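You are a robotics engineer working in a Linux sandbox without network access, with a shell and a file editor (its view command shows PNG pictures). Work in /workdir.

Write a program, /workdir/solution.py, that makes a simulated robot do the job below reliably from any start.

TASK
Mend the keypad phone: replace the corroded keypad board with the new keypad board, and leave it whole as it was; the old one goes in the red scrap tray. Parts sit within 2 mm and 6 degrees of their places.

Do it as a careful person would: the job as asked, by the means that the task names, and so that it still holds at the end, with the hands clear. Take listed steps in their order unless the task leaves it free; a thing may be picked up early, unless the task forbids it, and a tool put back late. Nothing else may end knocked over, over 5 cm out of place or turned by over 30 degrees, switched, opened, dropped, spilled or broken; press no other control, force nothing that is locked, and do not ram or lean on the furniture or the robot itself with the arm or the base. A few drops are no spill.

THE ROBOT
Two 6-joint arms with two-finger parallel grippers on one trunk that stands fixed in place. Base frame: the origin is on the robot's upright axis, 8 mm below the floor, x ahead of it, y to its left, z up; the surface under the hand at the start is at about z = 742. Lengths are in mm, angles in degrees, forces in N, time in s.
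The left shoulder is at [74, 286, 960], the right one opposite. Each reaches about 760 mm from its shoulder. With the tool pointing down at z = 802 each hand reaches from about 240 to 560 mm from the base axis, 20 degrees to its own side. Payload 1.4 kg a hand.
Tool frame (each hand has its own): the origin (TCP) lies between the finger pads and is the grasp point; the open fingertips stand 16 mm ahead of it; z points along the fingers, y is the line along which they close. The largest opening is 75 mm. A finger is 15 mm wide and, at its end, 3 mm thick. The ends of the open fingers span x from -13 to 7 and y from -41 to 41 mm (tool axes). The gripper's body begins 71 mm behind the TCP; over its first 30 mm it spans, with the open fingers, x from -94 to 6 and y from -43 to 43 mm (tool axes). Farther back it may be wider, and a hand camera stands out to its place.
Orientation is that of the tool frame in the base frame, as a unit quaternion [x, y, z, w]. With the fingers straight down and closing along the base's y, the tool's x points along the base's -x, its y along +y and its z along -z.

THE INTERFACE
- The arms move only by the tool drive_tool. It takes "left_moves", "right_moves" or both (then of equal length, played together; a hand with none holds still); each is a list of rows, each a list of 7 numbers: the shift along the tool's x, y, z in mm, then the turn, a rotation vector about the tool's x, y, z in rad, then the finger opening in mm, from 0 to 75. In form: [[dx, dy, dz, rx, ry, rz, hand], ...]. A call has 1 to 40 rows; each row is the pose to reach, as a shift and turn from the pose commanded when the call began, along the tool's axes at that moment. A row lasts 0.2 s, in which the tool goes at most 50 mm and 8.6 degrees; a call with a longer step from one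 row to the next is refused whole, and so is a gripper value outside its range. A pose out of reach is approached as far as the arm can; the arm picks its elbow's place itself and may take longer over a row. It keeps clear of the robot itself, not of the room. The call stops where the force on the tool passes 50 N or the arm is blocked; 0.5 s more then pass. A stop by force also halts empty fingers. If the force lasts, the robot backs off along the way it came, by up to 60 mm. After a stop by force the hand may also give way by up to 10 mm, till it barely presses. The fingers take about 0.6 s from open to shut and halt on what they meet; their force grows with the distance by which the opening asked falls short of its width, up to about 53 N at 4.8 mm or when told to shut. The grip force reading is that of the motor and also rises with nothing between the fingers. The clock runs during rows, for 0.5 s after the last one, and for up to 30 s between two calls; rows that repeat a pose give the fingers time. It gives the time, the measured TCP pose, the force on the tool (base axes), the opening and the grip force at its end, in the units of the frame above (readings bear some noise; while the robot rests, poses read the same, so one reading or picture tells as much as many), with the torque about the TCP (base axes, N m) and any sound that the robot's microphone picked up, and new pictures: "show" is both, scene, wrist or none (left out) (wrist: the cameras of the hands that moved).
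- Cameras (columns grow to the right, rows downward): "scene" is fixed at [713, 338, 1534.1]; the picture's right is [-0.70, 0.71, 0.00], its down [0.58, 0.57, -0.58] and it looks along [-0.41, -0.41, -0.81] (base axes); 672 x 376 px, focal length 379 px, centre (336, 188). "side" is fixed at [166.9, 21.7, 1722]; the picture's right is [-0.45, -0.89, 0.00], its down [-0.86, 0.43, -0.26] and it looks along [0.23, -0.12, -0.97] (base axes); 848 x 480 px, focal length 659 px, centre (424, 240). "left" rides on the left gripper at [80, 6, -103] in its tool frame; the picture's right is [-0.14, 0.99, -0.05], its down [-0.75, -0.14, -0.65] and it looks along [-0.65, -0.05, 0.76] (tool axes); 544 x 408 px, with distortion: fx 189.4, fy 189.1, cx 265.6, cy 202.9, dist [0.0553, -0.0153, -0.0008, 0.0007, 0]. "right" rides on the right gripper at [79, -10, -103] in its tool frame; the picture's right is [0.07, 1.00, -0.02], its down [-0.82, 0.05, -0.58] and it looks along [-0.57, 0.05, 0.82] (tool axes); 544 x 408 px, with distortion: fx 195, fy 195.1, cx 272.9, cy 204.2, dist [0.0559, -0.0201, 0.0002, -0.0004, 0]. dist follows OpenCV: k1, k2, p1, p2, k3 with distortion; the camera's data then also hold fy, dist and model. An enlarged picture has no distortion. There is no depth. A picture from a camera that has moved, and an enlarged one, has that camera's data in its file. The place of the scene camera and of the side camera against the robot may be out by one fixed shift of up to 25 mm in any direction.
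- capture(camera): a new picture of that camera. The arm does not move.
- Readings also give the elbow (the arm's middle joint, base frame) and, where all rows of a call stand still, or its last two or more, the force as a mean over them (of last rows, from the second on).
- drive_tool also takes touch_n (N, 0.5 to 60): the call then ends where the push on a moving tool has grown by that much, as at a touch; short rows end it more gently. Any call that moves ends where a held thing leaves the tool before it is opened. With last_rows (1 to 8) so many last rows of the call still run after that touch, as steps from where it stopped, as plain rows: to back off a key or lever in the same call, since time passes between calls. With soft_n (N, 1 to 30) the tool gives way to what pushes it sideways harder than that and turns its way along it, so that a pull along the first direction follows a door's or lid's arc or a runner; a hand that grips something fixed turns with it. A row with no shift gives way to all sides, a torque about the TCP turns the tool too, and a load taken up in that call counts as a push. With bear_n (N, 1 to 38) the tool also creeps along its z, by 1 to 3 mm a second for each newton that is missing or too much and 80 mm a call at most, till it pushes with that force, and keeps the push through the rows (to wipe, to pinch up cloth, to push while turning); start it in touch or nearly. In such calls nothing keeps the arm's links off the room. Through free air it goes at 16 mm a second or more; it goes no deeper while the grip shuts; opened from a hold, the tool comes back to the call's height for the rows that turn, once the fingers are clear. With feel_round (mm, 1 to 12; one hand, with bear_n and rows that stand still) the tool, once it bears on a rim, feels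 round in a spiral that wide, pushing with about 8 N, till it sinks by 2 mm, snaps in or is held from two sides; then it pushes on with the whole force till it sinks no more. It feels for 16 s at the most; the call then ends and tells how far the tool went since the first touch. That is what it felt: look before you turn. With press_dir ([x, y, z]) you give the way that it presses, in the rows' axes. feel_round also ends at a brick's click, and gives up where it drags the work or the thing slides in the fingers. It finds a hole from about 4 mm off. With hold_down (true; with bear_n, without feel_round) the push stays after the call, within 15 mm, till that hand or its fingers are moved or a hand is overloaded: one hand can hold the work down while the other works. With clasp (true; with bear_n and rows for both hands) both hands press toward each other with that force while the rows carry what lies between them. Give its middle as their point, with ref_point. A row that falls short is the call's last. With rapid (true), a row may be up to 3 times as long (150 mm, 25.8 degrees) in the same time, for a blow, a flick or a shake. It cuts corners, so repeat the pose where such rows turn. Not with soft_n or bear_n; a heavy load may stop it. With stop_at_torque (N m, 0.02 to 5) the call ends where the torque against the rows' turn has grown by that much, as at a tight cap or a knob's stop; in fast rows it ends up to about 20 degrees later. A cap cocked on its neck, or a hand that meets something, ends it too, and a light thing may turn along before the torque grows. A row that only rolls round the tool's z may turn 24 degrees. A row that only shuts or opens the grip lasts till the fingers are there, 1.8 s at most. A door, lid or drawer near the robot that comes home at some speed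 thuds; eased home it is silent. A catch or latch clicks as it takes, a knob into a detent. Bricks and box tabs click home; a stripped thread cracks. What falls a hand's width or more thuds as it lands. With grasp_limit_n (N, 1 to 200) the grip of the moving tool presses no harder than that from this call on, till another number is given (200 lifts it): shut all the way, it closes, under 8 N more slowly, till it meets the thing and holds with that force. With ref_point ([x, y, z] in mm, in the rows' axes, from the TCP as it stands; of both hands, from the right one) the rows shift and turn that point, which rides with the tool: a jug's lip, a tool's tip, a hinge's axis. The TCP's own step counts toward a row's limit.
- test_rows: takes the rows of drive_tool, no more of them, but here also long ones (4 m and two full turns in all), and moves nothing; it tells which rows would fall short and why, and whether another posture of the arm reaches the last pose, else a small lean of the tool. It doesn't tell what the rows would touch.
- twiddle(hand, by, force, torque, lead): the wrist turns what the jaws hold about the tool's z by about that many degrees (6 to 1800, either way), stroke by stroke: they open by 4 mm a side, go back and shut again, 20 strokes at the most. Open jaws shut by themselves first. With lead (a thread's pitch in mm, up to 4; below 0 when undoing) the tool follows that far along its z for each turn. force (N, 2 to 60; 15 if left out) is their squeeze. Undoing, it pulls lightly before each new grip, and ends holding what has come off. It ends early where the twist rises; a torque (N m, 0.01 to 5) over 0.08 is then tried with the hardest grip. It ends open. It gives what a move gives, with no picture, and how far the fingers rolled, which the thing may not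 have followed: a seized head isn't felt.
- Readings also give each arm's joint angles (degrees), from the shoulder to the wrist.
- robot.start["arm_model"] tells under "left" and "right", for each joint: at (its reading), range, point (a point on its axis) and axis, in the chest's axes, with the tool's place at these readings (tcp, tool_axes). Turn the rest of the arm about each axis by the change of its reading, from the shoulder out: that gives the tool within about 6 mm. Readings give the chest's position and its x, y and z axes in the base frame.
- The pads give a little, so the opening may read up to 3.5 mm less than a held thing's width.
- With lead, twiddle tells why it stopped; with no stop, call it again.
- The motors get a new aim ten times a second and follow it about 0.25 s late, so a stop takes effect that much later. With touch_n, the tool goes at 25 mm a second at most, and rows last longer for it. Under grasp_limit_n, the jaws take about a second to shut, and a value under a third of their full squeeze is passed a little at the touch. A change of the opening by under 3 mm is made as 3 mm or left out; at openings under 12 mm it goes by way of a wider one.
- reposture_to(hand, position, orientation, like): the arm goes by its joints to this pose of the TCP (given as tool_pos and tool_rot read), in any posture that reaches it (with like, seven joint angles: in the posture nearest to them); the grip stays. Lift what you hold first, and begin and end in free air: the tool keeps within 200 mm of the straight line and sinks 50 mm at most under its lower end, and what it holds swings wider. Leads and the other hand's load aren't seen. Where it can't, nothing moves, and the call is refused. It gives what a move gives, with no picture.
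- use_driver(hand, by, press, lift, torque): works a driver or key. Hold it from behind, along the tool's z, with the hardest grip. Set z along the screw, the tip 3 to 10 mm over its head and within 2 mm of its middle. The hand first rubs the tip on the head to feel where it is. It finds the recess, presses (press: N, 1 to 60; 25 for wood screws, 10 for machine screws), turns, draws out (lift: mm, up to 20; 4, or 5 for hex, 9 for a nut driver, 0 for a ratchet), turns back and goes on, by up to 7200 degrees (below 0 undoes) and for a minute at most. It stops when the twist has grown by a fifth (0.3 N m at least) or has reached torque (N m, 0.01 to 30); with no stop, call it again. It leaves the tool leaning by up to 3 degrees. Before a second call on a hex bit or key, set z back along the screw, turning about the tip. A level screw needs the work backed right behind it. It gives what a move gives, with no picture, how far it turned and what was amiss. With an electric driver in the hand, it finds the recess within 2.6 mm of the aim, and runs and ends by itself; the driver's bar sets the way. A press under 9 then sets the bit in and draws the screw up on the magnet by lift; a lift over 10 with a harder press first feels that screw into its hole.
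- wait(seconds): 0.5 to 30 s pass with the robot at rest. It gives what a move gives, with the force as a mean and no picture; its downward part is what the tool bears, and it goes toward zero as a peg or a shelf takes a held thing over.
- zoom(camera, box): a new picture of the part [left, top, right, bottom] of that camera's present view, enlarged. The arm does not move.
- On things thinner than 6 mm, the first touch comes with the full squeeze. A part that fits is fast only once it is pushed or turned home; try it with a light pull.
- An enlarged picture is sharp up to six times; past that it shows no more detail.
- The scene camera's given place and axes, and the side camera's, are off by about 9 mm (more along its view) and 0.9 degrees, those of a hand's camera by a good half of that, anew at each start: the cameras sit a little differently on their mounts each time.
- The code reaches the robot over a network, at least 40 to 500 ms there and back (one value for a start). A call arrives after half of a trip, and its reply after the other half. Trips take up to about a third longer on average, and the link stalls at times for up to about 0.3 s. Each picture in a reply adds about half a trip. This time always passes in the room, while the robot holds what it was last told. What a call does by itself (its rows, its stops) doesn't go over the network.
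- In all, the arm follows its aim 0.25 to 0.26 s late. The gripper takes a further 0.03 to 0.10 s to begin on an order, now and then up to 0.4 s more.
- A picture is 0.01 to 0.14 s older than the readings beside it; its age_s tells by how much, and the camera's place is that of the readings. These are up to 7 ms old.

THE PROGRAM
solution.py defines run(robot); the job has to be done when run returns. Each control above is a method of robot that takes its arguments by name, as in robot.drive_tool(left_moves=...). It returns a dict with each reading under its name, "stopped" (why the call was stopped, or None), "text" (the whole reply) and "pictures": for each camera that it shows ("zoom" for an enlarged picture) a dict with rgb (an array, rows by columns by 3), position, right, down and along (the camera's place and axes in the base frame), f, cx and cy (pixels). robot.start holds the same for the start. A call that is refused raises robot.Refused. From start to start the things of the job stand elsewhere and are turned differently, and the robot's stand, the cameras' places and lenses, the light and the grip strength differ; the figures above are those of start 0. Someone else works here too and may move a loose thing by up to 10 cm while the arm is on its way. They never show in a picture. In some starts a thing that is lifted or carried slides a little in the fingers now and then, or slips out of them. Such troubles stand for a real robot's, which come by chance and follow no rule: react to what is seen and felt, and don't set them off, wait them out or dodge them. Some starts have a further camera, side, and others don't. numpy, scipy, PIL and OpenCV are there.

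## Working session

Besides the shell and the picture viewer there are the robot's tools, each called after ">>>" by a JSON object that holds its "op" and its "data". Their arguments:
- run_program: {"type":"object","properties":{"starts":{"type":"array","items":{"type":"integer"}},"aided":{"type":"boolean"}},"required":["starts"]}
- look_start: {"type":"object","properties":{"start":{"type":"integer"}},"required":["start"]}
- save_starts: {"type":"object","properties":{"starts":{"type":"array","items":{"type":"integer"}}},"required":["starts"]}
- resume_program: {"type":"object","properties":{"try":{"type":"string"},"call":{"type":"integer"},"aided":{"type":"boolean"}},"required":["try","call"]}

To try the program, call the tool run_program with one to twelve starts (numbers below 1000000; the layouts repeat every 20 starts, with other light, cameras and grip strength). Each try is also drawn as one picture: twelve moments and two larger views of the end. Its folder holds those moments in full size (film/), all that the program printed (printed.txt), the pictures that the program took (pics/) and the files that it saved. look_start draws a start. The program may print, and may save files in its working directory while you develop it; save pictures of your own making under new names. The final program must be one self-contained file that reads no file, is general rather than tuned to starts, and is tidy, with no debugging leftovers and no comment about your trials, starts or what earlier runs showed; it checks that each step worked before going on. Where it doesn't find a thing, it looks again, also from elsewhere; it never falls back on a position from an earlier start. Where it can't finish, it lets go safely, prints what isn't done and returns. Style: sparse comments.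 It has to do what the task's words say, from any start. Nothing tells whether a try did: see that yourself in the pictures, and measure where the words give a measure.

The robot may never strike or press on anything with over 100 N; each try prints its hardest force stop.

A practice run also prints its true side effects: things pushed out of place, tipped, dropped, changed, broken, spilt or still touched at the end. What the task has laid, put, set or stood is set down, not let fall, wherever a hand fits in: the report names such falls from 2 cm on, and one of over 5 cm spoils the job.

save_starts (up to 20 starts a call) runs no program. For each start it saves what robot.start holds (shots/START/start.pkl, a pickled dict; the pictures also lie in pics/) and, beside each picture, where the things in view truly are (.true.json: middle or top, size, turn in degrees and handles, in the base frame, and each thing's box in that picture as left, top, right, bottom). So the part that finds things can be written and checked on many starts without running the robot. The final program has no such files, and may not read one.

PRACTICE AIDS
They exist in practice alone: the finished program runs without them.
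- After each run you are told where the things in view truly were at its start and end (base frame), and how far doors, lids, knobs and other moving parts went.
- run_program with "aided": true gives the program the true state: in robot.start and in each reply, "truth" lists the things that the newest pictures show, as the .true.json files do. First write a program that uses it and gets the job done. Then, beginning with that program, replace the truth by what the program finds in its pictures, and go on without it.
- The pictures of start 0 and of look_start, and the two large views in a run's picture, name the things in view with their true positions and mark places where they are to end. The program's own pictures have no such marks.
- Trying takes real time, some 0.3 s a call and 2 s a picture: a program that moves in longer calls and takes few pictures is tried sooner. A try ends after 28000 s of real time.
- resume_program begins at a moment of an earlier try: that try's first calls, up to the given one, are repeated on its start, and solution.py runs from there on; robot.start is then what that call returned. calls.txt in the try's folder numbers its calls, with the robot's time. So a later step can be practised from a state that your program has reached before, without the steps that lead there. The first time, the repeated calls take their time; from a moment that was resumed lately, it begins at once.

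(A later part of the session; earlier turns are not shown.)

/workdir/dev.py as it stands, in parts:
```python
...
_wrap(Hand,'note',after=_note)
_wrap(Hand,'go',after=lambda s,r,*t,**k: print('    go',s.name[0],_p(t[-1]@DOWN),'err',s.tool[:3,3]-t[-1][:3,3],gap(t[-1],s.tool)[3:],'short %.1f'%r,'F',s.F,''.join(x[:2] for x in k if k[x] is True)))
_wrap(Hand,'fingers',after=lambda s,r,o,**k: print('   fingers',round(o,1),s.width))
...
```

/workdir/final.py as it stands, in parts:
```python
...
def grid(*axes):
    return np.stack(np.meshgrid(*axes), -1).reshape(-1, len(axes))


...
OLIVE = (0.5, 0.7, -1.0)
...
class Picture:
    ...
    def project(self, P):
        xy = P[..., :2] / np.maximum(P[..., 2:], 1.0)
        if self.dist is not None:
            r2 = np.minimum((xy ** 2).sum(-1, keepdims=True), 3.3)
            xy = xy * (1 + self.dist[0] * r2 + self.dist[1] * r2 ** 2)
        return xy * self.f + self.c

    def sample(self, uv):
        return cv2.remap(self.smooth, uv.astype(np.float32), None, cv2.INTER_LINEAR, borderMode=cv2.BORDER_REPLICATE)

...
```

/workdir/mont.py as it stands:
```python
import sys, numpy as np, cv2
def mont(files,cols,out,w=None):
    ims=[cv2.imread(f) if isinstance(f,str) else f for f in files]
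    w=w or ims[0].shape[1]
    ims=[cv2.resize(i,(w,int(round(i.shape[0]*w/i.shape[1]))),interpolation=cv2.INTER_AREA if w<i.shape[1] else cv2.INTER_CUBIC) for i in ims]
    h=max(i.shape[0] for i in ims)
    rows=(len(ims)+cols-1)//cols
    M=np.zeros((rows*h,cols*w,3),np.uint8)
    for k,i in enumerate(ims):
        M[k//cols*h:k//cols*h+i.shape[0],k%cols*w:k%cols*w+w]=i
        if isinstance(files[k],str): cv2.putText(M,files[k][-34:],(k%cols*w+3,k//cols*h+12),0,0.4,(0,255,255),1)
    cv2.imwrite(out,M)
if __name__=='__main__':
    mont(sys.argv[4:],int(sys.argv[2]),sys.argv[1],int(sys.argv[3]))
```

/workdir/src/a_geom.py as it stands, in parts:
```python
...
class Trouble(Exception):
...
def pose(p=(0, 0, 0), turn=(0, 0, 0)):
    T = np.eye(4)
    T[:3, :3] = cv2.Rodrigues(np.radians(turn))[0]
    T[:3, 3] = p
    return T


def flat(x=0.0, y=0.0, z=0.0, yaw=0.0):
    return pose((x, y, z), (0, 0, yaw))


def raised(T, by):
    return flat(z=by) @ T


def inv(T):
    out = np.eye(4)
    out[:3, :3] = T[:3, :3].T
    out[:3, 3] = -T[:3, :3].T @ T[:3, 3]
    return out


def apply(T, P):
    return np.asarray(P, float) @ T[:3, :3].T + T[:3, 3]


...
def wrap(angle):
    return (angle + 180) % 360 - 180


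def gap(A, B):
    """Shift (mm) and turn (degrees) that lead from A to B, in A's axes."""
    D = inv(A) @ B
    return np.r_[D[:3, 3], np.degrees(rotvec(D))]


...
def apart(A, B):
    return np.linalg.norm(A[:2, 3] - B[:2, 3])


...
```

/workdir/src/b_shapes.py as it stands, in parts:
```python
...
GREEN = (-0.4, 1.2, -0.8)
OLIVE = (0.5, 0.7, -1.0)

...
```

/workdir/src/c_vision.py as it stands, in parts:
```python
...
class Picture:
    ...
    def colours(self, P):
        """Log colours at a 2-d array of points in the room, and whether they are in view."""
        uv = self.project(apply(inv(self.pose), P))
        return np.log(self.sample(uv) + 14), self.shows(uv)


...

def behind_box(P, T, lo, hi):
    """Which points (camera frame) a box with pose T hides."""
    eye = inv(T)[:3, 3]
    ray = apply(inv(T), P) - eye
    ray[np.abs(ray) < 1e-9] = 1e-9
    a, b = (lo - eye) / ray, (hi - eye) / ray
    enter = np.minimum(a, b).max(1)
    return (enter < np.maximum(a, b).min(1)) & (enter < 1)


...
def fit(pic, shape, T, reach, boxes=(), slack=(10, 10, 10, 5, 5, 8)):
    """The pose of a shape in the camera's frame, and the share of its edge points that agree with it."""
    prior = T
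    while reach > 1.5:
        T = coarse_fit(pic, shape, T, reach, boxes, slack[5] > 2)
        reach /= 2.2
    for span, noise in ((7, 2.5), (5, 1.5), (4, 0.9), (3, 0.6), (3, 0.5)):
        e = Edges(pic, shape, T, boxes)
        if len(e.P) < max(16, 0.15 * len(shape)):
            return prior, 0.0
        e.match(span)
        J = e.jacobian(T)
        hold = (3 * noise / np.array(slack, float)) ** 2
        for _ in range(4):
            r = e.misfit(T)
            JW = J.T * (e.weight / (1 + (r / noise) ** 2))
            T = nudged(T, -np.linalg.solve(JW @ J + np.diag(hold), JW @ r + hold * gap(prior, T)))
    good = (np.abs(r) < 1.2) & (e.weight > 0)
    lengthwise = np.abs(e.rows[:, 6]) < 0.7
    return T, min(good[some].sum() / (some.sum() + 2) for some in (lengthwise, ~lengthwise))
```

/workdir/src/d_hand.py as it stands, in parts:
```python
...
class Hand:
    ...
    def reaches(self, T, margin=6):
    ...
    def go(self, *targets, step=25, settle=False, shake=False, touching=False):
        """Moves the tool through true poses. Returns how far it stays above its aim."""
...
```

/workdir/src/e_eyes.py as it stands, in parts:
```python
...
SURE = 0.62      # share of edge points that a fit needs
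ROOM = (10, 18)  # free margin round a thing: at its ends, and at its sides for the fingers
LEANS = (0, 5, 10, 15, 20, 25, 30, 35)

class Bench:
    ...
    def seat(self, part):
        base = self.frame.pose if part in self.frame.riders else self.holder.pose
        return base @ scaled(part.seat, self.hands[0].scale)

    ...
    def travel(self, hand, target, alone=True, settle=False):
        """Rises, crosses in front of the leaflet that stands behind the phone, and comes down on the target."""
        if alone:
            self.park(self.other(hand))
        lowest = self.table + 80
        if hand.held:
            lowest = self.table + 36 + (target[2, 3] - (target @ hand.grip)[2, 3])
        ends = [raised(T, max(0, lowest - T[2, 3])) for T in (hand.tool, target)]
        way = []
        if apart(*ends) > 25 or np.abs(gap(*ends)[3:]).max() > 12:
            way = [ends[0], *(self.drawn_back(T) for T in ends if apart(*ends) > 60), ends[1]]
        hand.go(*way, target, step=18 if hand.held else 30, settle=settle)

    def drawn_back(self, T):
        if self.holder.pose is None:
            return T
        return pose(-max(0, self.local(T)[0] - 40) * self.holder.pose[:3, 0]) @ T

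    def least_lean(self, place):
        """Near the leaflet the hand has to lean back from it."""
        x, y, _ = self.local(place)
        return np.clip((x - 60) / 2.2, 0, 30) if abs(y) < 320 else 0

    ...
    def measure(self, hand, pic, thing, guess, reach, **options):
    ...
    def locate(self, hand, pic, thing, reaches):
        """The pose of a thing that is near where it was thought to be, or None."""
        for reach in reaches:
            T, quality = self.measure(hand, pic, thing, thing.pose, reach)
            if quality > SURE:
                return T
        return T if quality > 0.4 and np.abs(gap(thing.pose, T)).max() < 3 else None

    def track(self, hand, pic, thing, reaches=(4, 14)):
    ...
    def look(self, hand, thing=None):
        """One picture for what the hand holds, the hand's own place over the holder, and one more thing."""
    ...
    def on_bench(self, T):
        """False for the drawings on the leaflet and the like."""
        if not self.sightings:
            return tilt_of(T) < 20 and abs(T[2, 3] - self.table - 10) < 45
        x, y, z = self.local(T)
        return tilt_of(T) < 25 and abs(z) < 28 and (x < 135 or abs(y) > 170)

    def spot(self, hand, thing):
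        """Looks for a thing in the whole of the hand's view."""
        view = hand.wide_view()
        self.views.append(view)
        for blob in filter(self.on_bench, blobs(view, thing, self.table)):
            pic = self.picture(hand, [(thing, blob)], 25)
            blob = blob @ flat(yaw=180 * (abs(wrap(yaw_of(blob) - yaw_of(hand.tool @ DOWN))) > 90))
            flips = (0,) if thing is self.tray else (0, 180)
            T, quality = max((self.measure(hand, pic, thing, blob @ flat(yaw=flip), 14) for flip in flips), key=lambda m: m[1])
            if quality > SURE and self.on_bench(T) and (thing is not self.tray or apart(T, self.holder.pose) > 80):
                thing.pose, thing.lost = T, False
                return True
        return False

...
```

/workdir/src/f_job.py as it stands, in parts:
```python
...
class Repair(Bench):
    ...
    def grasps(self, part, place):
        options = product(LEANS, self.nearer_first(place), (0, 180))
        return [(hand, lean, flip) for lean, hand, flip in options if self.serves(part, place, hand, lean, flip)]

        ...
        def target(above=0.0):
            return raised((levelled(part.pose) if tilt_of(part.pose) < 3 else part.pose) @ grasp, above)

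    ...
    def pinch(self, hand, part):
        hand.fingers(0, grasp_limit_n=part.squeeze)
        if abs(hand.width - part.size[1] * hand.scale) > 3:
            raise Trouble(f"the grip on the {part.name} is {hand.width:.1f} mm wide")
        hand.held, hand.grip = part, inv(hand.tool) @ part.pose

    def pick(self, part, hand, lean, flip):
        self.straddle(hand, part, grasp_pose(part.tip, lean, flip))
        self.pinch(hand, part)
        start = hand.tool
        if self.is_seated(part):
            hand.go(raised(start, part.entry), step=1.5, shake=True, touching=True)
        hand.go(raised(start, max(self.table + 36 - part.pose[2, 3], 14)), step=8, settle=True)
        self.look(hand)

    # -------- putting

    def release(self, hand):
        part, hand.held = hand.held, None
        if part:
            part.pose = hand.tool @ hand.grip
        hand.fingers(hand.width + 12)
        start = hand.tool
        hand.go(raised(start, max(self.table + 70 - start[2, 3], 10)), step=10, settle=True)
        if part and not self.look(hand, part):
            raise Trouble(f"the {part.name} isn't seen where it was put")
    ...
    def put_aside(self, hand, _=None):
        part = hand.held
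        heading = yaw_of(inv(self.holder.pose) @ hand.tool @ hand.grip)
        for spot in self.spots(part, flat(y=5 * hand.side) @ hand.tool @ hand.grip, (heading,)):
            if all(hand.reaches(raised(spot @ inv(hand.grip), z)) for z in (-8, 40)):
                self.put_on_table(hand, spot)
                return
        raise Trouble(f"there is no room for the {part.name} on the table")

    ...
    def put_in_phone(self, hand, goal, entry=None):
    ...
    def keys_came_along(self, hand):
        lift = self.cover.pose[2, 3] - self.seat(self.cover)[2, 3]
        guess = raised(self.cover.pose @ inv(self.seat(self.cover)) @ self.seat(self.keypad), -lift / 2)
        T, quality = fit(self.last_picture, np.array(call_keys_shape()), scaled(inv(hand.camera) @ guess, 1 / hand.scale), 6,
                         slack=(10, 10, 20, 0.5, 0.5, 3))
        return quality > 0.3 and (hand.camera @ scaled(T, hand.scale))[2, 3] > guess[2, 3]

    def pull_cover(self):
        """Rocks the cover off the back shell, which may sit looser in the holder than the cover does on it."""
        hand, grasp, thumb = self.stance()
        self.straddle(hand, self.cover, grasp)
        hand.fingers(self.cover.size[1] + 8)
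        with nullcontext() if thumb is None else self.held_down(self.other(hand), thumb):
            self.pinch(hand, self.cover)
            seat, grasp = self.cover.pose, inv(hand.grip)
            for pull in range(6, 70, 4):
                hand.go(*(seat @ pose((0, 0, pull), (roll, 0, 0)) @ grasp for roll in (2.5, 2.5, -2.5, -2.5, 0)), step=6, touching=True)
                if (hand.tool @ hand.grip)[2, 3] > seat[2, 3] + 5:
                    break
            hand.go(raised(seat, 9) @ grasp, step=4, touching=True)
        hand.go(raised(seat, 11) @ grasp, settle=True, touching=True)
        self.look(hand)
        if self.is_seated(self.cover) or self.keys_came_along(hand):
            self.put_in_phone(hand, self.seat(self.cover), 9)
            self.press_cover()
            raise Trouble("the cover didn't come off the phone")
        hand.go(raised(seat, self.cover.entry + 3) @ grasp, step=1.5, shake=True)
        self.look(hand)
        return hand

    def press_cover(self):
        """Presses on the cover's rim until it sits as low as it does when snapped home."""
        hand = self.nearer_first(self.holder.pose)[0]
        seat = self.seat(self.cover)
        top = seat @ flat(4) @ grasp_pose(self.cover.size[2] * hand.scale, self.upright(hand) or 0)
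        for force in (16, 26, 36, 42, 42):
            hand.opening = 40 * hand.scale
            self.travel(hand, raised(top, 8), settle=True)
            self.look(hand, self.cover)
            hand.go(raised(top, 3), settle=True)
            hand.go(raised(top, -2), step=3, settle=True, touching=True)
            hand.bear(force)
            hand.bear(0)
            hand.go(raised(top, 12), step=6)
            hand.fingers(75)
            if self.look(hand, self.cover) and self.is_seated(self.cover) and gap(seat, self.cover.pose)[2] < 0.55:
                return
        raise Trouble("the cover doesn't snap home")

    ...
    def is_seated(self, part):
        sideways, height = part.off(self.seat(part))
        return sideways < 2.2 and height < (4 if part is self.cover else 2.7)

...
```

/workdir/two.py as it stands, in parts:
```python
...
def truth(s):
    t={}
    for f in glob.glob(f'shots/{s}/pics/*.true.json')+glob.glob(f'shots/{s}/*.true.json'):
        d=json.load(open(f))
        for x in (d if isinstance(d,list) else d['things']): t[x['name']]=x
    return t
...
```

```bash
cd /workdir && python3 mont.py view/a.png 3 640 runs/025_start0/v020.jpg runs/025_start0/v021.jpg runs/025_start0/v022.jpg runs/025_start0/v024.jpg runs/025_start12/v019.jpg runs/025_start4/v019.jpg; grep -n -B12 -A25 "held thing left" runs/025_start4/printed.txt | cut -c1-150 | head -60
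```

```text
230-> install mid frame t 385
231-> pick mid frame left 0 0 t 385
232-    go r (250.0,-400.0,926.7 y0.0 t0.0) err [-1.2  1.3 -0.3] [ 0.2 -0.3  0.1] short -0.3 F [-2.   1.  -0.2] 
233-    go l (290.0,30.6,778.5 y-4.8 t0.0) err [1.5 0.6 0.3] [ 0.1 -0.  -0.1] short 0.3 F [-0.5  0.9  0.6] se
234-   v051 l mid frame r 4 q 0.19 [-0.5 -1.3 -0.  -0.4 -0.1 -0.2] (288.4,29.5,737.1 y-5.1 t0.5)
235-   v051 l mid frame r 14 q 0.84 [-7.  -1.3 -0.1 -0.6 -0.1 -0.3] (281.9,30.0,737.1 y-5.1 t0.4)
236-    go l (282.9,30.0,778.5 y-5.1 t0.0) err [-0.1  0.5  0.1] [-0.1  0.   0. ] short 0.0 F [-0.5 -0.2 -0.2] se
237-   v052 l mid frame r 4 q 0.76 [ 0.2 -0.4  0.2  0.   0.   0. ] (282.1,29.6,737.3 y-5.1 t0.4)
238-    go l (283.1,29.6,757.3 y-5.1 t0.0) err [ 0.1 -0.3 -0.3] [-0.1 -0.1 -0.1] short -0.3 F [ 0.9 -0.3 -1.3] se
239-   v053 l mid frame r 4 q 0.76 [-0.5  0.2  0.2  0.1 -0.   0.2] (281.6,29.9,737.5 y-4.9 t0.4)
240-    go l (282.6,29.8,751.5 y-4.9 t0.0) err [ 1.8 -2.   2.8] [ 0.5 -0.4  0.1] short 3.0 F [ 0.7 -0.8  1.1] seto
241-   fingers 0 43.6
242:   !! 414 left None stopped in row 6 (left hand): the held thing left the tool; the commanded pose is now the measured one [-2.1  1.6  0.2]
243:Snag: the left arm stopped: stopped in row 6 (left hand): the held thing left the tool; the commanded pose is now the measured one.
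244-> empty_hands t 414
245-   fingers 12.0 11.9
246-    go l (282.6,30.7,806.7 y-5.0 t0.4) err [-0.9 -0.1 -1.4] [-0.1 -0.  -0.1] short -1.4 F [-0.5  0.3 -0.7] se
247-> install mid frame t 422
248-> search mid frame t 422
249-    go l (280.7,32.2,922.7 y-5.3 t0.0) err [-0.6  1.6 -6.9] [-0.6  0.6 -0. ] short -7.1 F [-0.5  1.1 -1.3] 
250-> spot left mid frame t 424
251-   v054 l mid frame r 14 q 0.25 [-2.2 -8.7  4.1 -0.6  0.3 -1.2] (311.7,-411.3,746.8 y-5.9 t0.7)
252-   v054 l mid frame r 14 q 0.22 [ 1.9  9.4  3.5  0.2 -0.2 -1.1] (311.9,-412.0,746.2 y174.2 t0.2)
253-   v055 l mid frame r 14 q 0.95 [ 0.4  1.2 -5.8  0.3  0.2  1.3] (281.1,31.4,737.0 y-5.0 t0.4)
254-   v055 l mid frame r 14 q 0.82 [-0.4 -1.2 -5.7 -0.3 -0.2  1.3] (281.1,31.4,737.0 y175.0 t0.3)
255-> pick mid frame left 0 0 t 424
256-    go l (282.1,31.3,778.4 y-5.0 t0.0) err [-1.3 -0.1  0.1] [-0.1  0.2  0.5] short 0.1 F [-0.2  0.3  0.7] se
257-   v056 l mid frame r 4 q 0.79 [-4.4  1.3  0.3 -0.1  0.2  0.2] (276.8,33.1,737.3 y-4.9 t0.5)
258-    go l (277.8,33.0,778.7 y-4.9 t0.0) err [-0.2  0.2 -0. ] [-0.   0.  -0.1] short -0.1 F [-0.9  0.2  0. ] se
259-   v057 l mid frame r 4 q 0.76 [ 0.1  0.   0.3  0.   0.1 -0. ] (277.0,33.1,737.6 y-4.9 t0.6)
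260-    go l (278.0,33.0,757.6 y-4.9 t0.0) err [-0.3 -0.3 -0. ] [-0.   0.   0.1] short -0.0 F [-0.5  0.1 -0.6] se
261-   v058 l mid frame r 4 q 0.76 [-0.9 -0.   0.1  0.1 -0.1  0. ] (276.1,33.1,737.8 y-4.9 t0.6)
262-    go l (277.1,33.1,751.8 y-4.9 t0.0) err [ 2.1 -1.2  2.3] [ 0.3 -0.3 -0.1] short 2.4 F [0.2 0.6 1.4] seto
263-   fingers 0 43.6
264-    go l (279.1,32.0,789.2 y-4.8 t0.4) err [ 0.2 -0.8 -0.5] [-0.  -0.1 -0.1] short -0.5 F [ 0.2  0.2 -0.5] se
265-   v059 l mid frame r 4 q 0.92 [-0.9 -0.9 -0.1 -0.  -0.4  0.2] (275.3,31.5,772.1 y-4.6 t0.3)
266-> put_in_phone left (282.5,-76.2,757.0 y-5.3 t0.0) t 449
267-    go l (286.5,-76.5,787.5 y-5.4 t0.6) err [ 0.   0.9 -0.5] [-0.2  0.  -0.1] short -0.6 F [-0.6  0.4 -0.1] se
268-   v060 l mid frame r 4 q 0.84 [-0.1 -0.   0.1 -0.1  0.1  0. ] (282.5,-75.3,770.6 y-5.2 t0.1)
```

View /workdir/view/a.png

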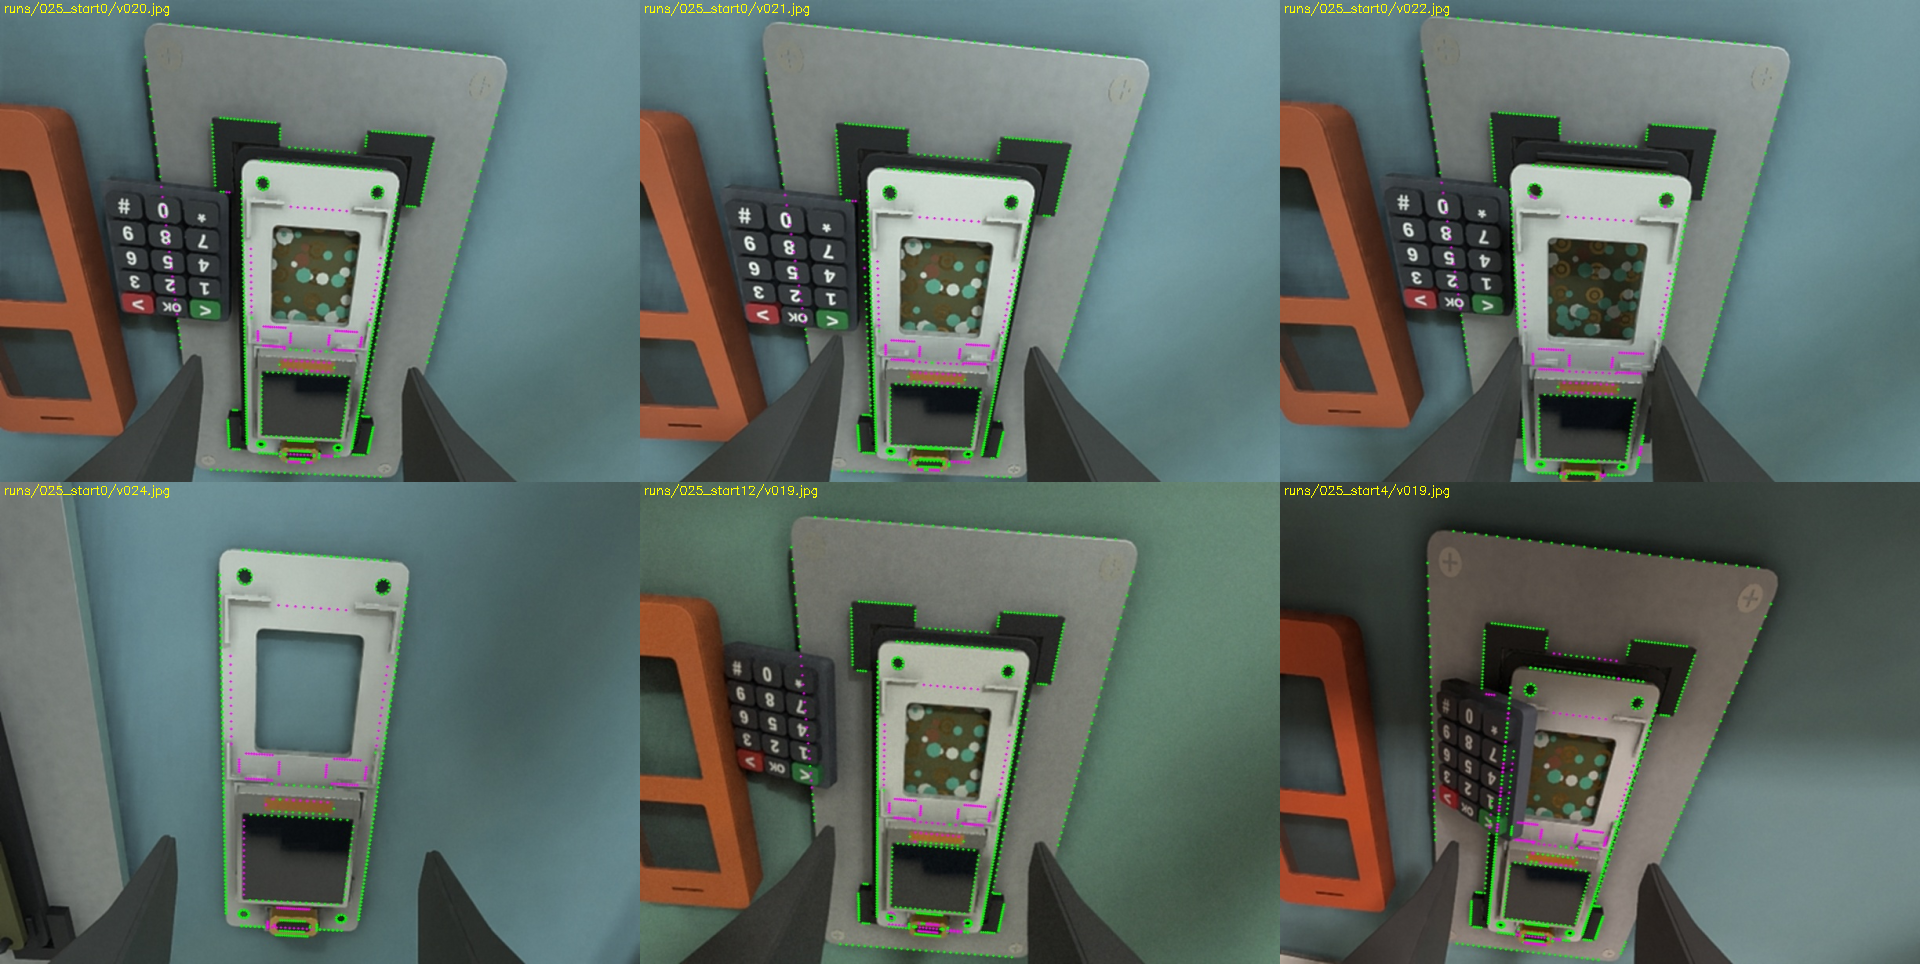

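```bash
cd /workdir && grep -n "corroded board r" runs/025_start12/printed.txt | sed -n 1,12p | cut -c1-140; sed -n 1,40p two.py; python3 - <<'E'
import json,glob
print(open(glob.glob('shots/0/pics/*scene*.true.json')[0]).read()[:2500])
E
```

```text
126:   v025 l corroded board r 4 q 0.88 [-0.1 -0.3 -0.1 -0.1  0.1 -0. ] (375.0,-21.7,745.7 y-5.6 t0.2)
130:   v026 l corroded board r 4 q 0.92 [-0.  0. -0. -0. -0. -0.] (375.0,-21.7,745.7 y-5.6 t0.2)
136:   v027 l corroded board r 4 q 0.91 [ 0.   0.1 -0.7  0.1 -0.3 -0. ] (373.3,-21.1,762.3 y-5.7 t0.1)
141:   v028 l corroded board r 4 q 0.51 [-0.1  0.   0.4  0.1  0.4 -0. ] (431.2,319.1,767.8 y-23.1 t0.4)
142:   v028 l corroded board r 14 q 0.49 [-0.1  0.   0.4  0.1  0.4 -0. ] (431.2,319.1,767.8 y-23.1 t0.4)
145:   v029 l corroded board r 4 q 0.52 [-0.2  0.   0.2 -0.   0.  -0. ] (427.6,326.5,767.7 y-22.7 t0.2)
146:   v029 l corroded board r 14 q 0.52 [-0.2  0.   0.2 -0.   0.  -0. ] (427.6,326.5,767.7 y-22.7 t0.2)
153:   v030 l corroded board r 4 q 0.19 [ 0.2  0.7 -2.2  0.5  0.5  0.2] (429.0,326.9,730.8 y-22.3 t0.6)
154:   v030 l corroded board r 14 q 0.19 [ 0.2  0.7 -2.2  0.5  0.5  0.2] (429.1,326.9,730.8 y-22.3 t0.6)
161:   v031 l corroded board r 14 q 0.38 [ 6.8 -6.4 -5.4  0.6  1.9 -1.4] (489.7,-282.5,729.5 y-12.7 t2.0)
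162:   v031 l corroded board r 14 q 0.41 [-3.   6.1 -1.   2.1 -2.7 -2.7] (486.0,-281.4,733.9 y165.9 t3.4)
165:   v032 l corroded board r 14 q 0.17 [-10.4  -1.1  -2.6   0.3  -0.1   2.2] (467.9,-284.6,732.3 y-9.9 t0.3)
import os; os.system('cat src/*.py > final.py')
from final import *
import pickle, json, glob
from scipy.spatial import cKDTree, ConvexHull
rng=np.random.default_rng(0)
def surf(V,n):
    V=np.array(V,float); H=ConvexHull(V); tri=V[H.simplices]; a=np.linalg.norm(np.cross(tri[:,1]-tri[:,0],tri[:,2]-tri[:,0]),axis=1)
    k=rng.choice(len(tri),n,p=a/a.sum()); w=rng.dirichlet((.4,.4,.4),n)
    return np.vstack([V,(tri[k]*w[...,None]).sum(1)])
def grip(o):
    P=[surf(corners((-94,-43,-82),(6,43,-62)),400)]
    for s in (1,-1):
        P.append(surf((FINGER_HULL+(0,o/2,0))*(1,s,1),300)); P.append(surf((corners((-88,0,-70),(8,30,-52))+(0,o/2,0))*(1,s,1),200))
    P.append(surf([(-44+30*np.cos(a),30*np.sin(a),z) for a in np.arange(12)*np.pi/6 for z in(-80,-200)],400))
    P.append(surf(corners((68,-18,-130),(105,18,-92)),150)); P.append(surf(corners((-15,-8,-120),(80,8,-100)),100))
    return np.vstack(P)
def truth(s):
    t={}
    for f in glob.glob(f'shots/{s}/pics/*.true.json')+glob.glob(f'shots/{s}/*.true.json'):
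        d=json.load(open(f))
        for x in (d if isinstance(d,list) else d['things']): t[x['name']]=x
    return t
class Rb: pass
def setup(s):
    r=Rb(); r.start=pickle.load(open(f'shots/{s}/start.pkl','rb')); return Repair(r)
if __name__=='__main__':
    print(truth(0)['orange front cover'])
{"time_s": 0.0, "things": [{"name": "new keypad board", "centre": [394.0, -358.0, 752.0], "size": [43.0, 111.0, 3.0], "yaw": 97.0, "tilt": 0, "foot_top_z": [750.0, 753.0], "box": [214, 124, 254, 155]}, {"name": "grey rubber keypad", "centre": [374.0, -99.0, 772.0], "size": [40.0, 45.0, 10.0], "yaw": -101.0, "tilt": 0, "foot_top_z": [767.0, 777.0], "box": [293, 176, 315, 193]}, {"name": "small phone display", "centre": [420.0, -108.0, 770.0], "size": [36.0, 40.0, 6.0], "yaw": -101.0, "tilt": 0, "foot_top_z": [767.0, 773.0], "box": [277, 186, 295, 202]}, {"name": "black back shell", "centre": [398.0, -104.0, 759.0], "size": [53.0, 121.0, 18.0], "yaw": -101.0, "tilt": 0, "foot_top_z": [751.0, 768.0], "box": [270, 190, 322, 213]}, {"name": "orange front cover", "centre": [398.0, -104.0, 766.0], "size": [53.0, 121.0, 19.0], "yaw": -101.0, "tilt": 0, "foot_top_z": [757.0, 776.0], "box": [268, 171, 322, 212]}, {"name": "scrap", "top": [499.0, 174.0, 746.0], "size": [92.0, 151.0], "yaw": -106.0}, {"name": "narrow board rest", "centre": [389.0, -360.0, 746.0], "size": [31.0, 112.0, 7.0], "yaw": -90.0, "tilt": 0, "foot_top_z": [742.0, 750.0]}, {"name": "red scrap tray", "centre": [499.0, 174.0, 755.0], "size": [98.0, 157.0, 25.0], "yaw": -106.0, "tilt": 0, "foot_top_z": [743.0, 767.0], "box": [306, 265, 395, 345]}, {"name": "leaflet", "centre": [632.0, -152.0, 877.0], "size": [424.0, 195.0, 268.0], "yaw": -102.0, "tilt": 0, "foot_top_z": [743.0, 1011.0], "box": [95, 110, 287, 355]}]}
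```

```bash
cd /workdir && python3 - <<'E'
from two import *
np.set_printoptions(precision=0,suppress=True,linewidth=200)
for s in range(20):
    t=truth(s); c=t['orange front cover']; H=flat(*c['centre'][:2],c['foot_top_z'][0]-6.6,c['yaw']+90)
    out=[]
    for n,x in t.items():
        if n in('orange front cover','black back shell','scrap') or np.hypot(*(np.array(x.get('centre',[0,0]))[:2]-c['centre'][:2]))<70: continue
        out.append(f"{n.split()[-1]} {apply(inv(H),x['centre'])[:2]} y{wrap(x['yaw']-c['yaw']):.0f}"+(str(x['size']) if n.split()[-1] not in('board','rest','tray') else ''))
    print(s,H[:2,3],c['yaw']+90,' | '.join(out))
E
python3 mont.py view/a.png 3 640 runs/025_start12/v025.jpg runs/025_start12/v028.jpg runs/025_start12/v030.jpg runs/025_start12/v031.jpg runs/025_start0/v030.jpg runs/025_start0/v042.jpg
```

```text
0 [ 398. -104.] -11.0 board [  45. -250.] y-162 | rest [  40. -253.] y11 | tray [ 46. 292.] y-5 | leaflet [239.  -2.] y-1[424.0, 195.0, 268.0]
1 [393.   7.] -1.0 board [  67. -305.] y37 | tray [ 38. 316.] y21 | rest [  71. -304.] y43 | leaflet [301.  14.] y2[440.0, 202.0, 278.0]
2 [345. -42.] -1.0 board [ 183. -262.] y-171 | tray [112. 232.] y-15 | leaflet [302.  17.] y-2[427.0, 196.0, 270.0] | rest [ 179. -263.] y-18
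3 [410.  87.] 5.0 board [ 140. -273.] y175 | tray [118. 305.] y-22 | rest [ 135. -278.] y-5 | leaflet [271.  -6.] y9[422.0, 193.0, 266.0]
4 [292. -72.] -5.0 board [  58. -327.] y0 | leaflet [226.  -7.] y-7[400.0, 184.0, 253.0] | rest [  64. -325.] y0 | tray [ 82. 300.] y-53
5 [479. -67.] 11.0 board [  17. -129.] y4 | tray [108. 356.] y-16 | rest [  11. -130.] y34 | leaflet [275. -11.] y2[415.0, 190.0, 262.0]
6 [321. -43.] -6.0 board [ 186. -259.] y-151 | rest [ 182. -257.] y3 | leaflet [256.  13.] y-6[409.0, 188.0, 259.0] | tray [ 96. 342.] y-6
7 [ 349. -194.] -12.0 board [  29. -312.] y-145 | rest [  31. -308.] y50 | tray [ 96. 327.] y-9 | leaflet [251.  18.] y-3[422.0, 193.0, 267.0]
8 [376. -18.] -3.0 board [  82. -275.] y-171 | rest [  80. -278.] y-20 | leaflet [244.  23.] y2[398.0, 183.0, 251.0] | tray [ 54. 333.] y-50
9 [343. -46.] -14.0 board [ 193. -311.] y4 | rest [ 189. -307.] y5 | leaflet [296.  14.] y-4[425.0, 195.0, 268.0] | tray [ 70. 297.] y-51
10 [431.  55.] -1.0 board [  96. -309.] y156 | tray [  1. 265.] y2 | rest [  92. -311.] y-43 | leaflet [292.   6.] y1[449.0, 206.0, 283.0]
11 [365. 149.] 13.0 board [  71. -249.] y-6 | tray [ -3. 317.] y1 | rest [  71. -250.] y-28 | leaflet [301.  -5.] y1[449.0, 206.0, 284.0]
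12 [374. -23.] -6.0 board [ 138. -256.] y-5 | rest [ 140. -257.] y20 | leaflet [237.  27.] y-4[405.0, 186.0, 256.0] | tray [ 21. 346.] y-17
13 [306.  14.] -10.0 board [  61. -179.] y21 | rest [  58. -182.] y47 | leaflet [240.  -3.] y0[451.0, 207.0, 285.0] | tray [111. 320.] y8
14 [422. 102.] 6.0 board [  35. -349.] y-180 | rest [  35. -346.] y-2 | leaflet [231.  -5.] y3[436.0, 200.0, 275.0]
15 [358. -77.] 9.0 board [  57. -298.] y154 | rest [  58. -300.] y-1 | leaflet [251.   3.] y0[446.0, 205.0, 282.0] | tray [160. 352.] y26
16 [310. -16.] 5.0 board [  61. -212.] y-176 | rest [  60. -210.] y6 | tray [128. 320.] y35 | leaflet [257.   4.] y-4[417.0, 191.0, 264.0]
17 [348.  61.] 12.0 board [  74. -311.] y170 | tray [ 53. 251.] y-9 | leaflet [285. -10.] y-4[412.0, 189.0, 260.0] | rest [  75. -314.] y-10
18 [424.  -6.] 2.0 board [  76. -339.] y-4 | rest [  73. -342.] y-5 | tray [  6. 310.] y-25 | leaflet [271.   6.] y-1[428.0, 196.0, 270.0]
19 [407. -67.] -5.0 board [ 142. -334.] y126 | tray [ 92. 277.] y-6 | leaflet [230. -15.] y-5[393.0, 180.0, 248.0] | rest [ 140. -333.] y-33
```

View /workdir/view/a.png

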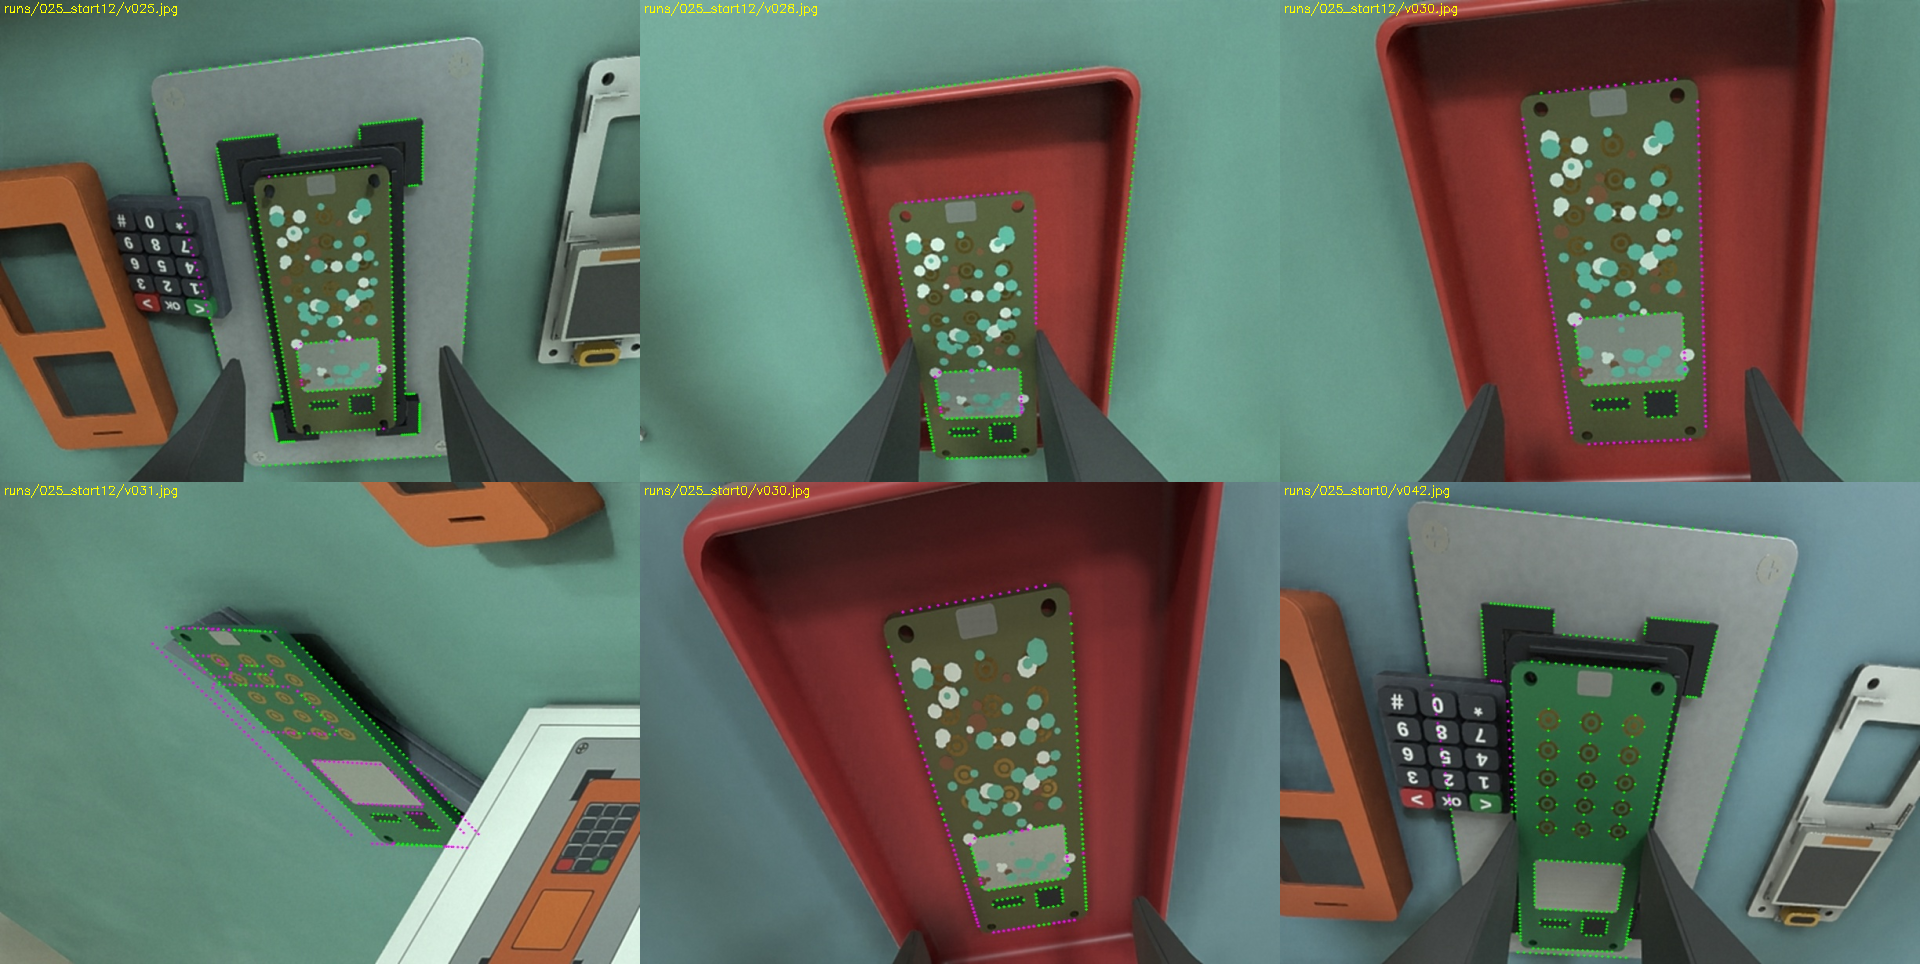

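```bash
cd /workdir && cat > lp.py <<'E'
import os; os.system('cat src/*.py > final.py')
from final import *
import pickle, glob
np.set_printoptions(precision=2,suppress=True,linewidth=200)
def load(f):
    d=pickle.load(open(f,'rb')); rgb=cv2.imdecode(d['rgb'],1); R=d['pose']
    pic=Picture(dict(rgb=rgb,f=d['f'][0],fy=d['f'][1],cx=d['c'][0]+.5,cy=d['c'][1]+.5,position=R[:3,3],right=R[:3,0],down=R[:3,1],along=R[:3,2]))
    pic.hidden=cv2.imdecode(d['hidden'],0); return pic,d['fits']
E
python3 - <<'E'
from lp import *
for f in ['025_start12/v025','025_start12/v028','025_start12/v030','025_start0/v030','025_start0/v027','025_start0/v036','025_start0/v047']+['025_start4/v%03d'%i for i in(25,30,31)]:
    pic,fits=load(f'runs/{f}.pkl')
    fs=[x for x in fits if abs(x[0][0,1]+21.3)<.01]
    if not fs: continue
    T=fs[0][-2]
    def col(P): return np.median(pic.sample(pic.project(apply(T,P))[None])[0],axis=0)
    xs=np.linspace(-45,-5,12)
    a=col(grid(xs,[-19,19],[3.2])); b=col(grid(xs,[-24,24],[0])); c=col(grid([12,15,20],[-10,0,10],[3.3])); d=col(grid([38,41],[6,9],[3.3]))
    print(f,a,b,c,d)
    for tone in (OLIVE,(0.3,0.85,-1),(0.1,1,-1),(0,1.1,-1)): print('    ',tone,[round(float((np.log(a+14)-np.log(o+14))@tone),2) for o in(b,c,d)])
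E
```

```text
025_start12/v025 [76.03 85.17 54.65] [26.98 31.66 31.55] [118.01 131.36 120.93] [39.33 44.49 43.31]
     (0.5, 0.7, -1.0) [0.53, 0.22, 0.45]
     (0.3, 0.85, -1) [0.49, 0.24, 0.43]
     (0.1, 1, -1) [0.44, 0.25, 0.4]
     (0, 1.1, -1) [0.44, 0.26, 0.4]
025_start12/v028 [85.24 94.54 61.78] [119.98  57.56  51.43] [107.88 120.36 111.99] [38.16 43.25 42.78]
     (0.5, 0.7, -1.0) [-0.01, 0.26, 0.48]
     (0.3, 0.85, -1) [0.12, 0.27, 0.45]
     (0.1, 1, -1) [0.24, 0.27, 0.42]
     (0, 1.1, -1) [0.31, 0.27, 0.42]
025_start12/v030 [79.19 87.21 56.42] [123.75  49.97  44.14] [121.07 134.74 123.06] [39.04 43.04 44.04]
     (0.5, 0.7, -1.0) [-0.07, 0.21, 0.49]
     (0.3, 0.85, -1) [0.08, 0.23, 0.46]
     (0.1, 1, -1) [0.23, 0.24, 0.44]
     (0, 1.1, -1) [0.31, 0.24, 0.44]
025_start0/v030 [78.11 78.87 52.32] [117.07  46.42  46.37] [140.4  142.87 130.4 ] [40.81 41.1  40.61]
     (0.5, 0.7, -1.0) [0.03, 0.15, 0.43]
     (0.3, 0.85, -1) [0.17, 0.18, 0.41]
     (0.1, 1, -1) [0.3, 0.2, 0.38]
     (0, 1.1, -1) [0.38, 0.2, 0.38]
025_start0/v027 [78.03 79.49 51.18] [31.38 32.12 32.35] [142.34 144.6  131.89] [45.37 46.27 44.28]
     (0.5, 0.7, -1.0) [0.51, 0.17, 0.41]
     (0.3, 0.85, -1) [0.47, 0.2, 0.39]
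     (0.1, 1, -1) [0.44, 0.22, 0.37]
     (0, 1.1, -1) [0.44, 0.22, 0.37]
025_start0/v036 [34.09 65.85 41.1 ] [54.1  71.61 70.05] [82.23 86.04 80.04] [37.21 41.38 40.52]
     (0.5, 0.7, -1.0) [0.2, 0.03, 0.21]
     (0.3, 0.85, -1) [0.26, 0.13, 0.28]
     (0.1, 1, -1) [0.32, 0.24, 0.35]
     (0, 1.1, -1) [0.35, 0.29, 0.39]
025_start0/v047 [ 45.26 100.22  62.43] [28.83 31.17 31.73] [130.03 134.03 123.37] [38.61 40.95 39.44]
     (0.5, 0.7, -1.0) [0.3, -0.04, 0.21]
     (0.3, 0.85, -1) [0.37, 0.1, 0.3]
     (0.1, 1, -1) [0.45, 0.24, 0.39]
     (0, 1.1, -1) [0.51, 0.3, 0.45]
025_start4/v025 [73.44 62.   34.07] [23.7  19.23 16.9 ] [142.47 121.93 104.19] [44.39 36.81 33.21]
     (0.5, 0.7, -1.0) [0.56, 0.2, 0.47]
     (0.3, 0.85, -1) [0.51, 0.23, 0.45]
     (0.1, 1, -1) [0.47, 0.26, 0.42]
     (0, 1.1, -1) [0.47, 0.26, 0.42]
025_start4/v030 [65.7  53.15 28.54] [74.61 81.62 74.67] [124.92 103.89  86.58] [40.62 33.24 29.7 ]
     (0.5, 0.7, -1.0) [0.43, 0.19, 0.46]
     (0.3, 0.85, -1) [0.4, 0.22, 0.44]
     (0.1, 1, -1) [0.37, 0.24, 0.42]
     (0, 1.1, -1) [0.35, 0.24, 0.41]
025_start4/v031 [59.45 46.97 25.5 ] [68.51 75.67 68.41] [134.95 110.94  92.87] [37.9  31.52 26.62]
     (0.5, 0.7, -1.0) [0.41, 0.14, 0.41]
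     (0.3, 0.85, -1) [0.37, 0.17, 0.38]
     (0.1, 1, -1) [0.34, 0.21, 0.35]
     (0, 1.1, -1) [0.31, 0.21, 0.35]
```

```bash
cd /workdir && cat > ed.py <<'E'
def sub(f,a,b,n=1):
    f=f if '.' in f else {'a':'src/a_geom.py','b':'src/b_shapes.py','c':'src/c_vision.py','d':'src/d_hand.py','e':'src/e_eyes.py','f':'src/f_job.py'}[f]
    s=open(f).read(); assert s.count(a)==n,(f,s.count(a),a); open(f,'w').write(s.replace(a,b))
E
python3 - <<'E'
from ed import sub
sub('b','OLIVE = (0.5, 0.7, -1.0)','OLIVE = (0.1, 1, -1)')
sub('c','min(good[some].sum() / (some.sum() + 2) for some in (lengthwise, ~lengthwise))','min((good[some].sum() + 1) / (some.sum() + 2) for some in (lengthwise, ~lengthwise))')
sub('c','''def behind_box(''','''def looks_corroded(pic, T):
    """A sound board is much greener than its metal shield, a corroded one isn't."""
    places = [grid(np.linspace(*xs, 8), (-y, y), [3.2]) for xs, y in (((-45, 0), 19), ((10, 28), 9))]
    base, shield = np.median(pic.colours(apply(T, places))[0] @ (-1, 1, 0), axis=1)
    return base - shield < 0.22


def behind_box(''')
sub('e','LEANS = (0, 5, 10, 15, 20, 25, 30, 35)','LEANS = (0, 5, -5, 10, -10, 15, -15, 20, -20, 25, 30, 35)')
sub('e','np.clip((x - 60) / 2.2, 0, 30) if abs(y) < 320 else 0','min((x - 60) / 2.2, 30) if abs(y) < 320 else min(LEANS)')
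sub('e','lowest = self.table + 36 + (target[2, 3] - (target @ hand.grip)[2, 3])','lowest = self.carry_height(hand.held) + (target[2, 3] - (target @ hand.grip)[2, 3])')
sub('e','''    def drawn_back(''','''    def carry_height(self, part):
        return self.table + (45 if part is self.cover else 35)

    def drawn_back(''')
sub('e','''        for reach in reaches:
            T, quality = self.measure(hand, pic, thing, thing.pose, reach)
            if quality > SURE:
                return T
        return T if quality > 0.4 and np.abs(gap(thing.pose, T)).max() < 3 else None
''','''        likely = []
        for reach in reaches:
            T, quality = self.measure(hand, pic, thing, thing.pose, reach)
            if quality > SURE:
                return T
            if quality > 0.35 and np.abs(gap(thing.pose, T)).max() < 3:
                likely.append(T)
        return likely[0] if likely else None
''')
sub('e','''            if quality > SURE and self.on_bench(T) and (thing is not self.tray or apart(T, self.holder.pose) > 80):
''','''            if thing in (self.old, self.new) and looks_corroded(pic, T) != (thing is self.old):
                continue
            if quality > SURE and self.on_bench(T) and (thing is not self.tray or apart(T, self.holder.pose) > 80):
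''')
sub('f','''        self.pinch(hand, part)
        start = hand.tool
        if self.is_seated(part):
            hand.go(raised(start, part.entry), step=1.5, shake=True, touching=True)
        hand.go(raised(start, max(self.table + 36 - part.pose[2, 3], 14)), step=8, settle=True)
        self.look(hand)
''','''        self.pinch(hand, part)
        self.lift(hand)

    def lift(self, hand):
        """Raises what the hand holds until it is seen at carrying height."""
        part = hand.held
        part.pose = hand.tool @ hand.grip
        inside = self.seat(part)[2, 3] + part.entry - part.pose[2, 3]
        if inside > 0 and apart(part.pose, self.seat(part)) < 10:
            hand.go(raised(hand.tool, inside), step=1.5, shake=True, touching=True)
        for _ in range(3):
            hand.go(raised(hand.tool, max(0, self.carry_height(part) - (hand.tool @ hand.grip)[2, 3])), step=8, settle=True)
            self.look(hand)
            if part.pose[2, 3] > self.carry_height(part) - 3:
                return
        raise Trouble(f"the {part.name} doesn't rise")
''')
sub('f','''            if all(hand.reaches(raised(spot @ inv(hand.grip), z)) for z in (-8, 40)):
''','''            if all(hand.reaches(flat(x, 0, z) @ spot @ inv(hand.grip)) for x in (-10, 15) for z in (-8, 40)) and self.grasps(part, spot):
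''')
sub('f','''                if (hand.tool @ hand.grip)[2, 3] > seat[2, 3] + 5:
                    break
            hand.go(raised(seat, 9) @ grasp, step=4, touching=True)
        hand.go(raised(seat, 11) @ grasp, settle=True, touching=True)
        self.look(hand)
        if self.is_seated(self.cover) or self.keys_came_along(hand):
            self.put_in_phone(hand, self.seat(self.cover), 9)
            self.press_cover()
            raise Trouble("the cover didn't come off the phone")
        hand.go(raised(seat, self.cover.entry + 3) @ grasp, step=1.5, shake=True)
        self.look(hand)
        return hand
''','''                if (hand.tool @ hand.grip)[2, 3] > seat[2, 3] + 3:
                    break
            hand.go(raised(seat, 6) @ grasp, step=4, touching=True)
        for _ in range(2):
            hand.go(raised(seat, 10) @ inv(hand.grip), step=2, shake=True, touching=True)
            self.look(hand)
            if self.cover.pose[2, 3] > seat[2, 3] + 6:
                break
        else:
            self.put_in_phone(hand, self.seat(self.cover), 0)
            raise Trouble("the cover doesn't come loose")
        if self.keys_came_along(hand):
            self.put_in_phone(hand, self.seat(self.cover), 9)
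            self.press_cover()
            raise Trouble("the phone came out with its cover")
        self.lift(hand)
        return hand
''')
sub('f','''            self.put_in_phone(hand, self.seat(self.cover), 0)
            raise Trouble("the cover doesn't come loose")
''','''            hand.go(hand.tool, settle=True, touching=True)
            self.release(hand)
            raise Trouble("the cover doesn't come loose")
''')
sub('f','hand.go(raised(top, 12), step=6)','hand.go(raised(top, 12), step=6, settle=True)')
sub('dev.py',"""''.join(x[:2] for x in k if k[x] is True)))""","""''.join(x[:2] for x in k if k[x] is True),'e%d'%np.degrees(s.q[2])))""")
E
./mk.sh
```

```text
(no output)
```

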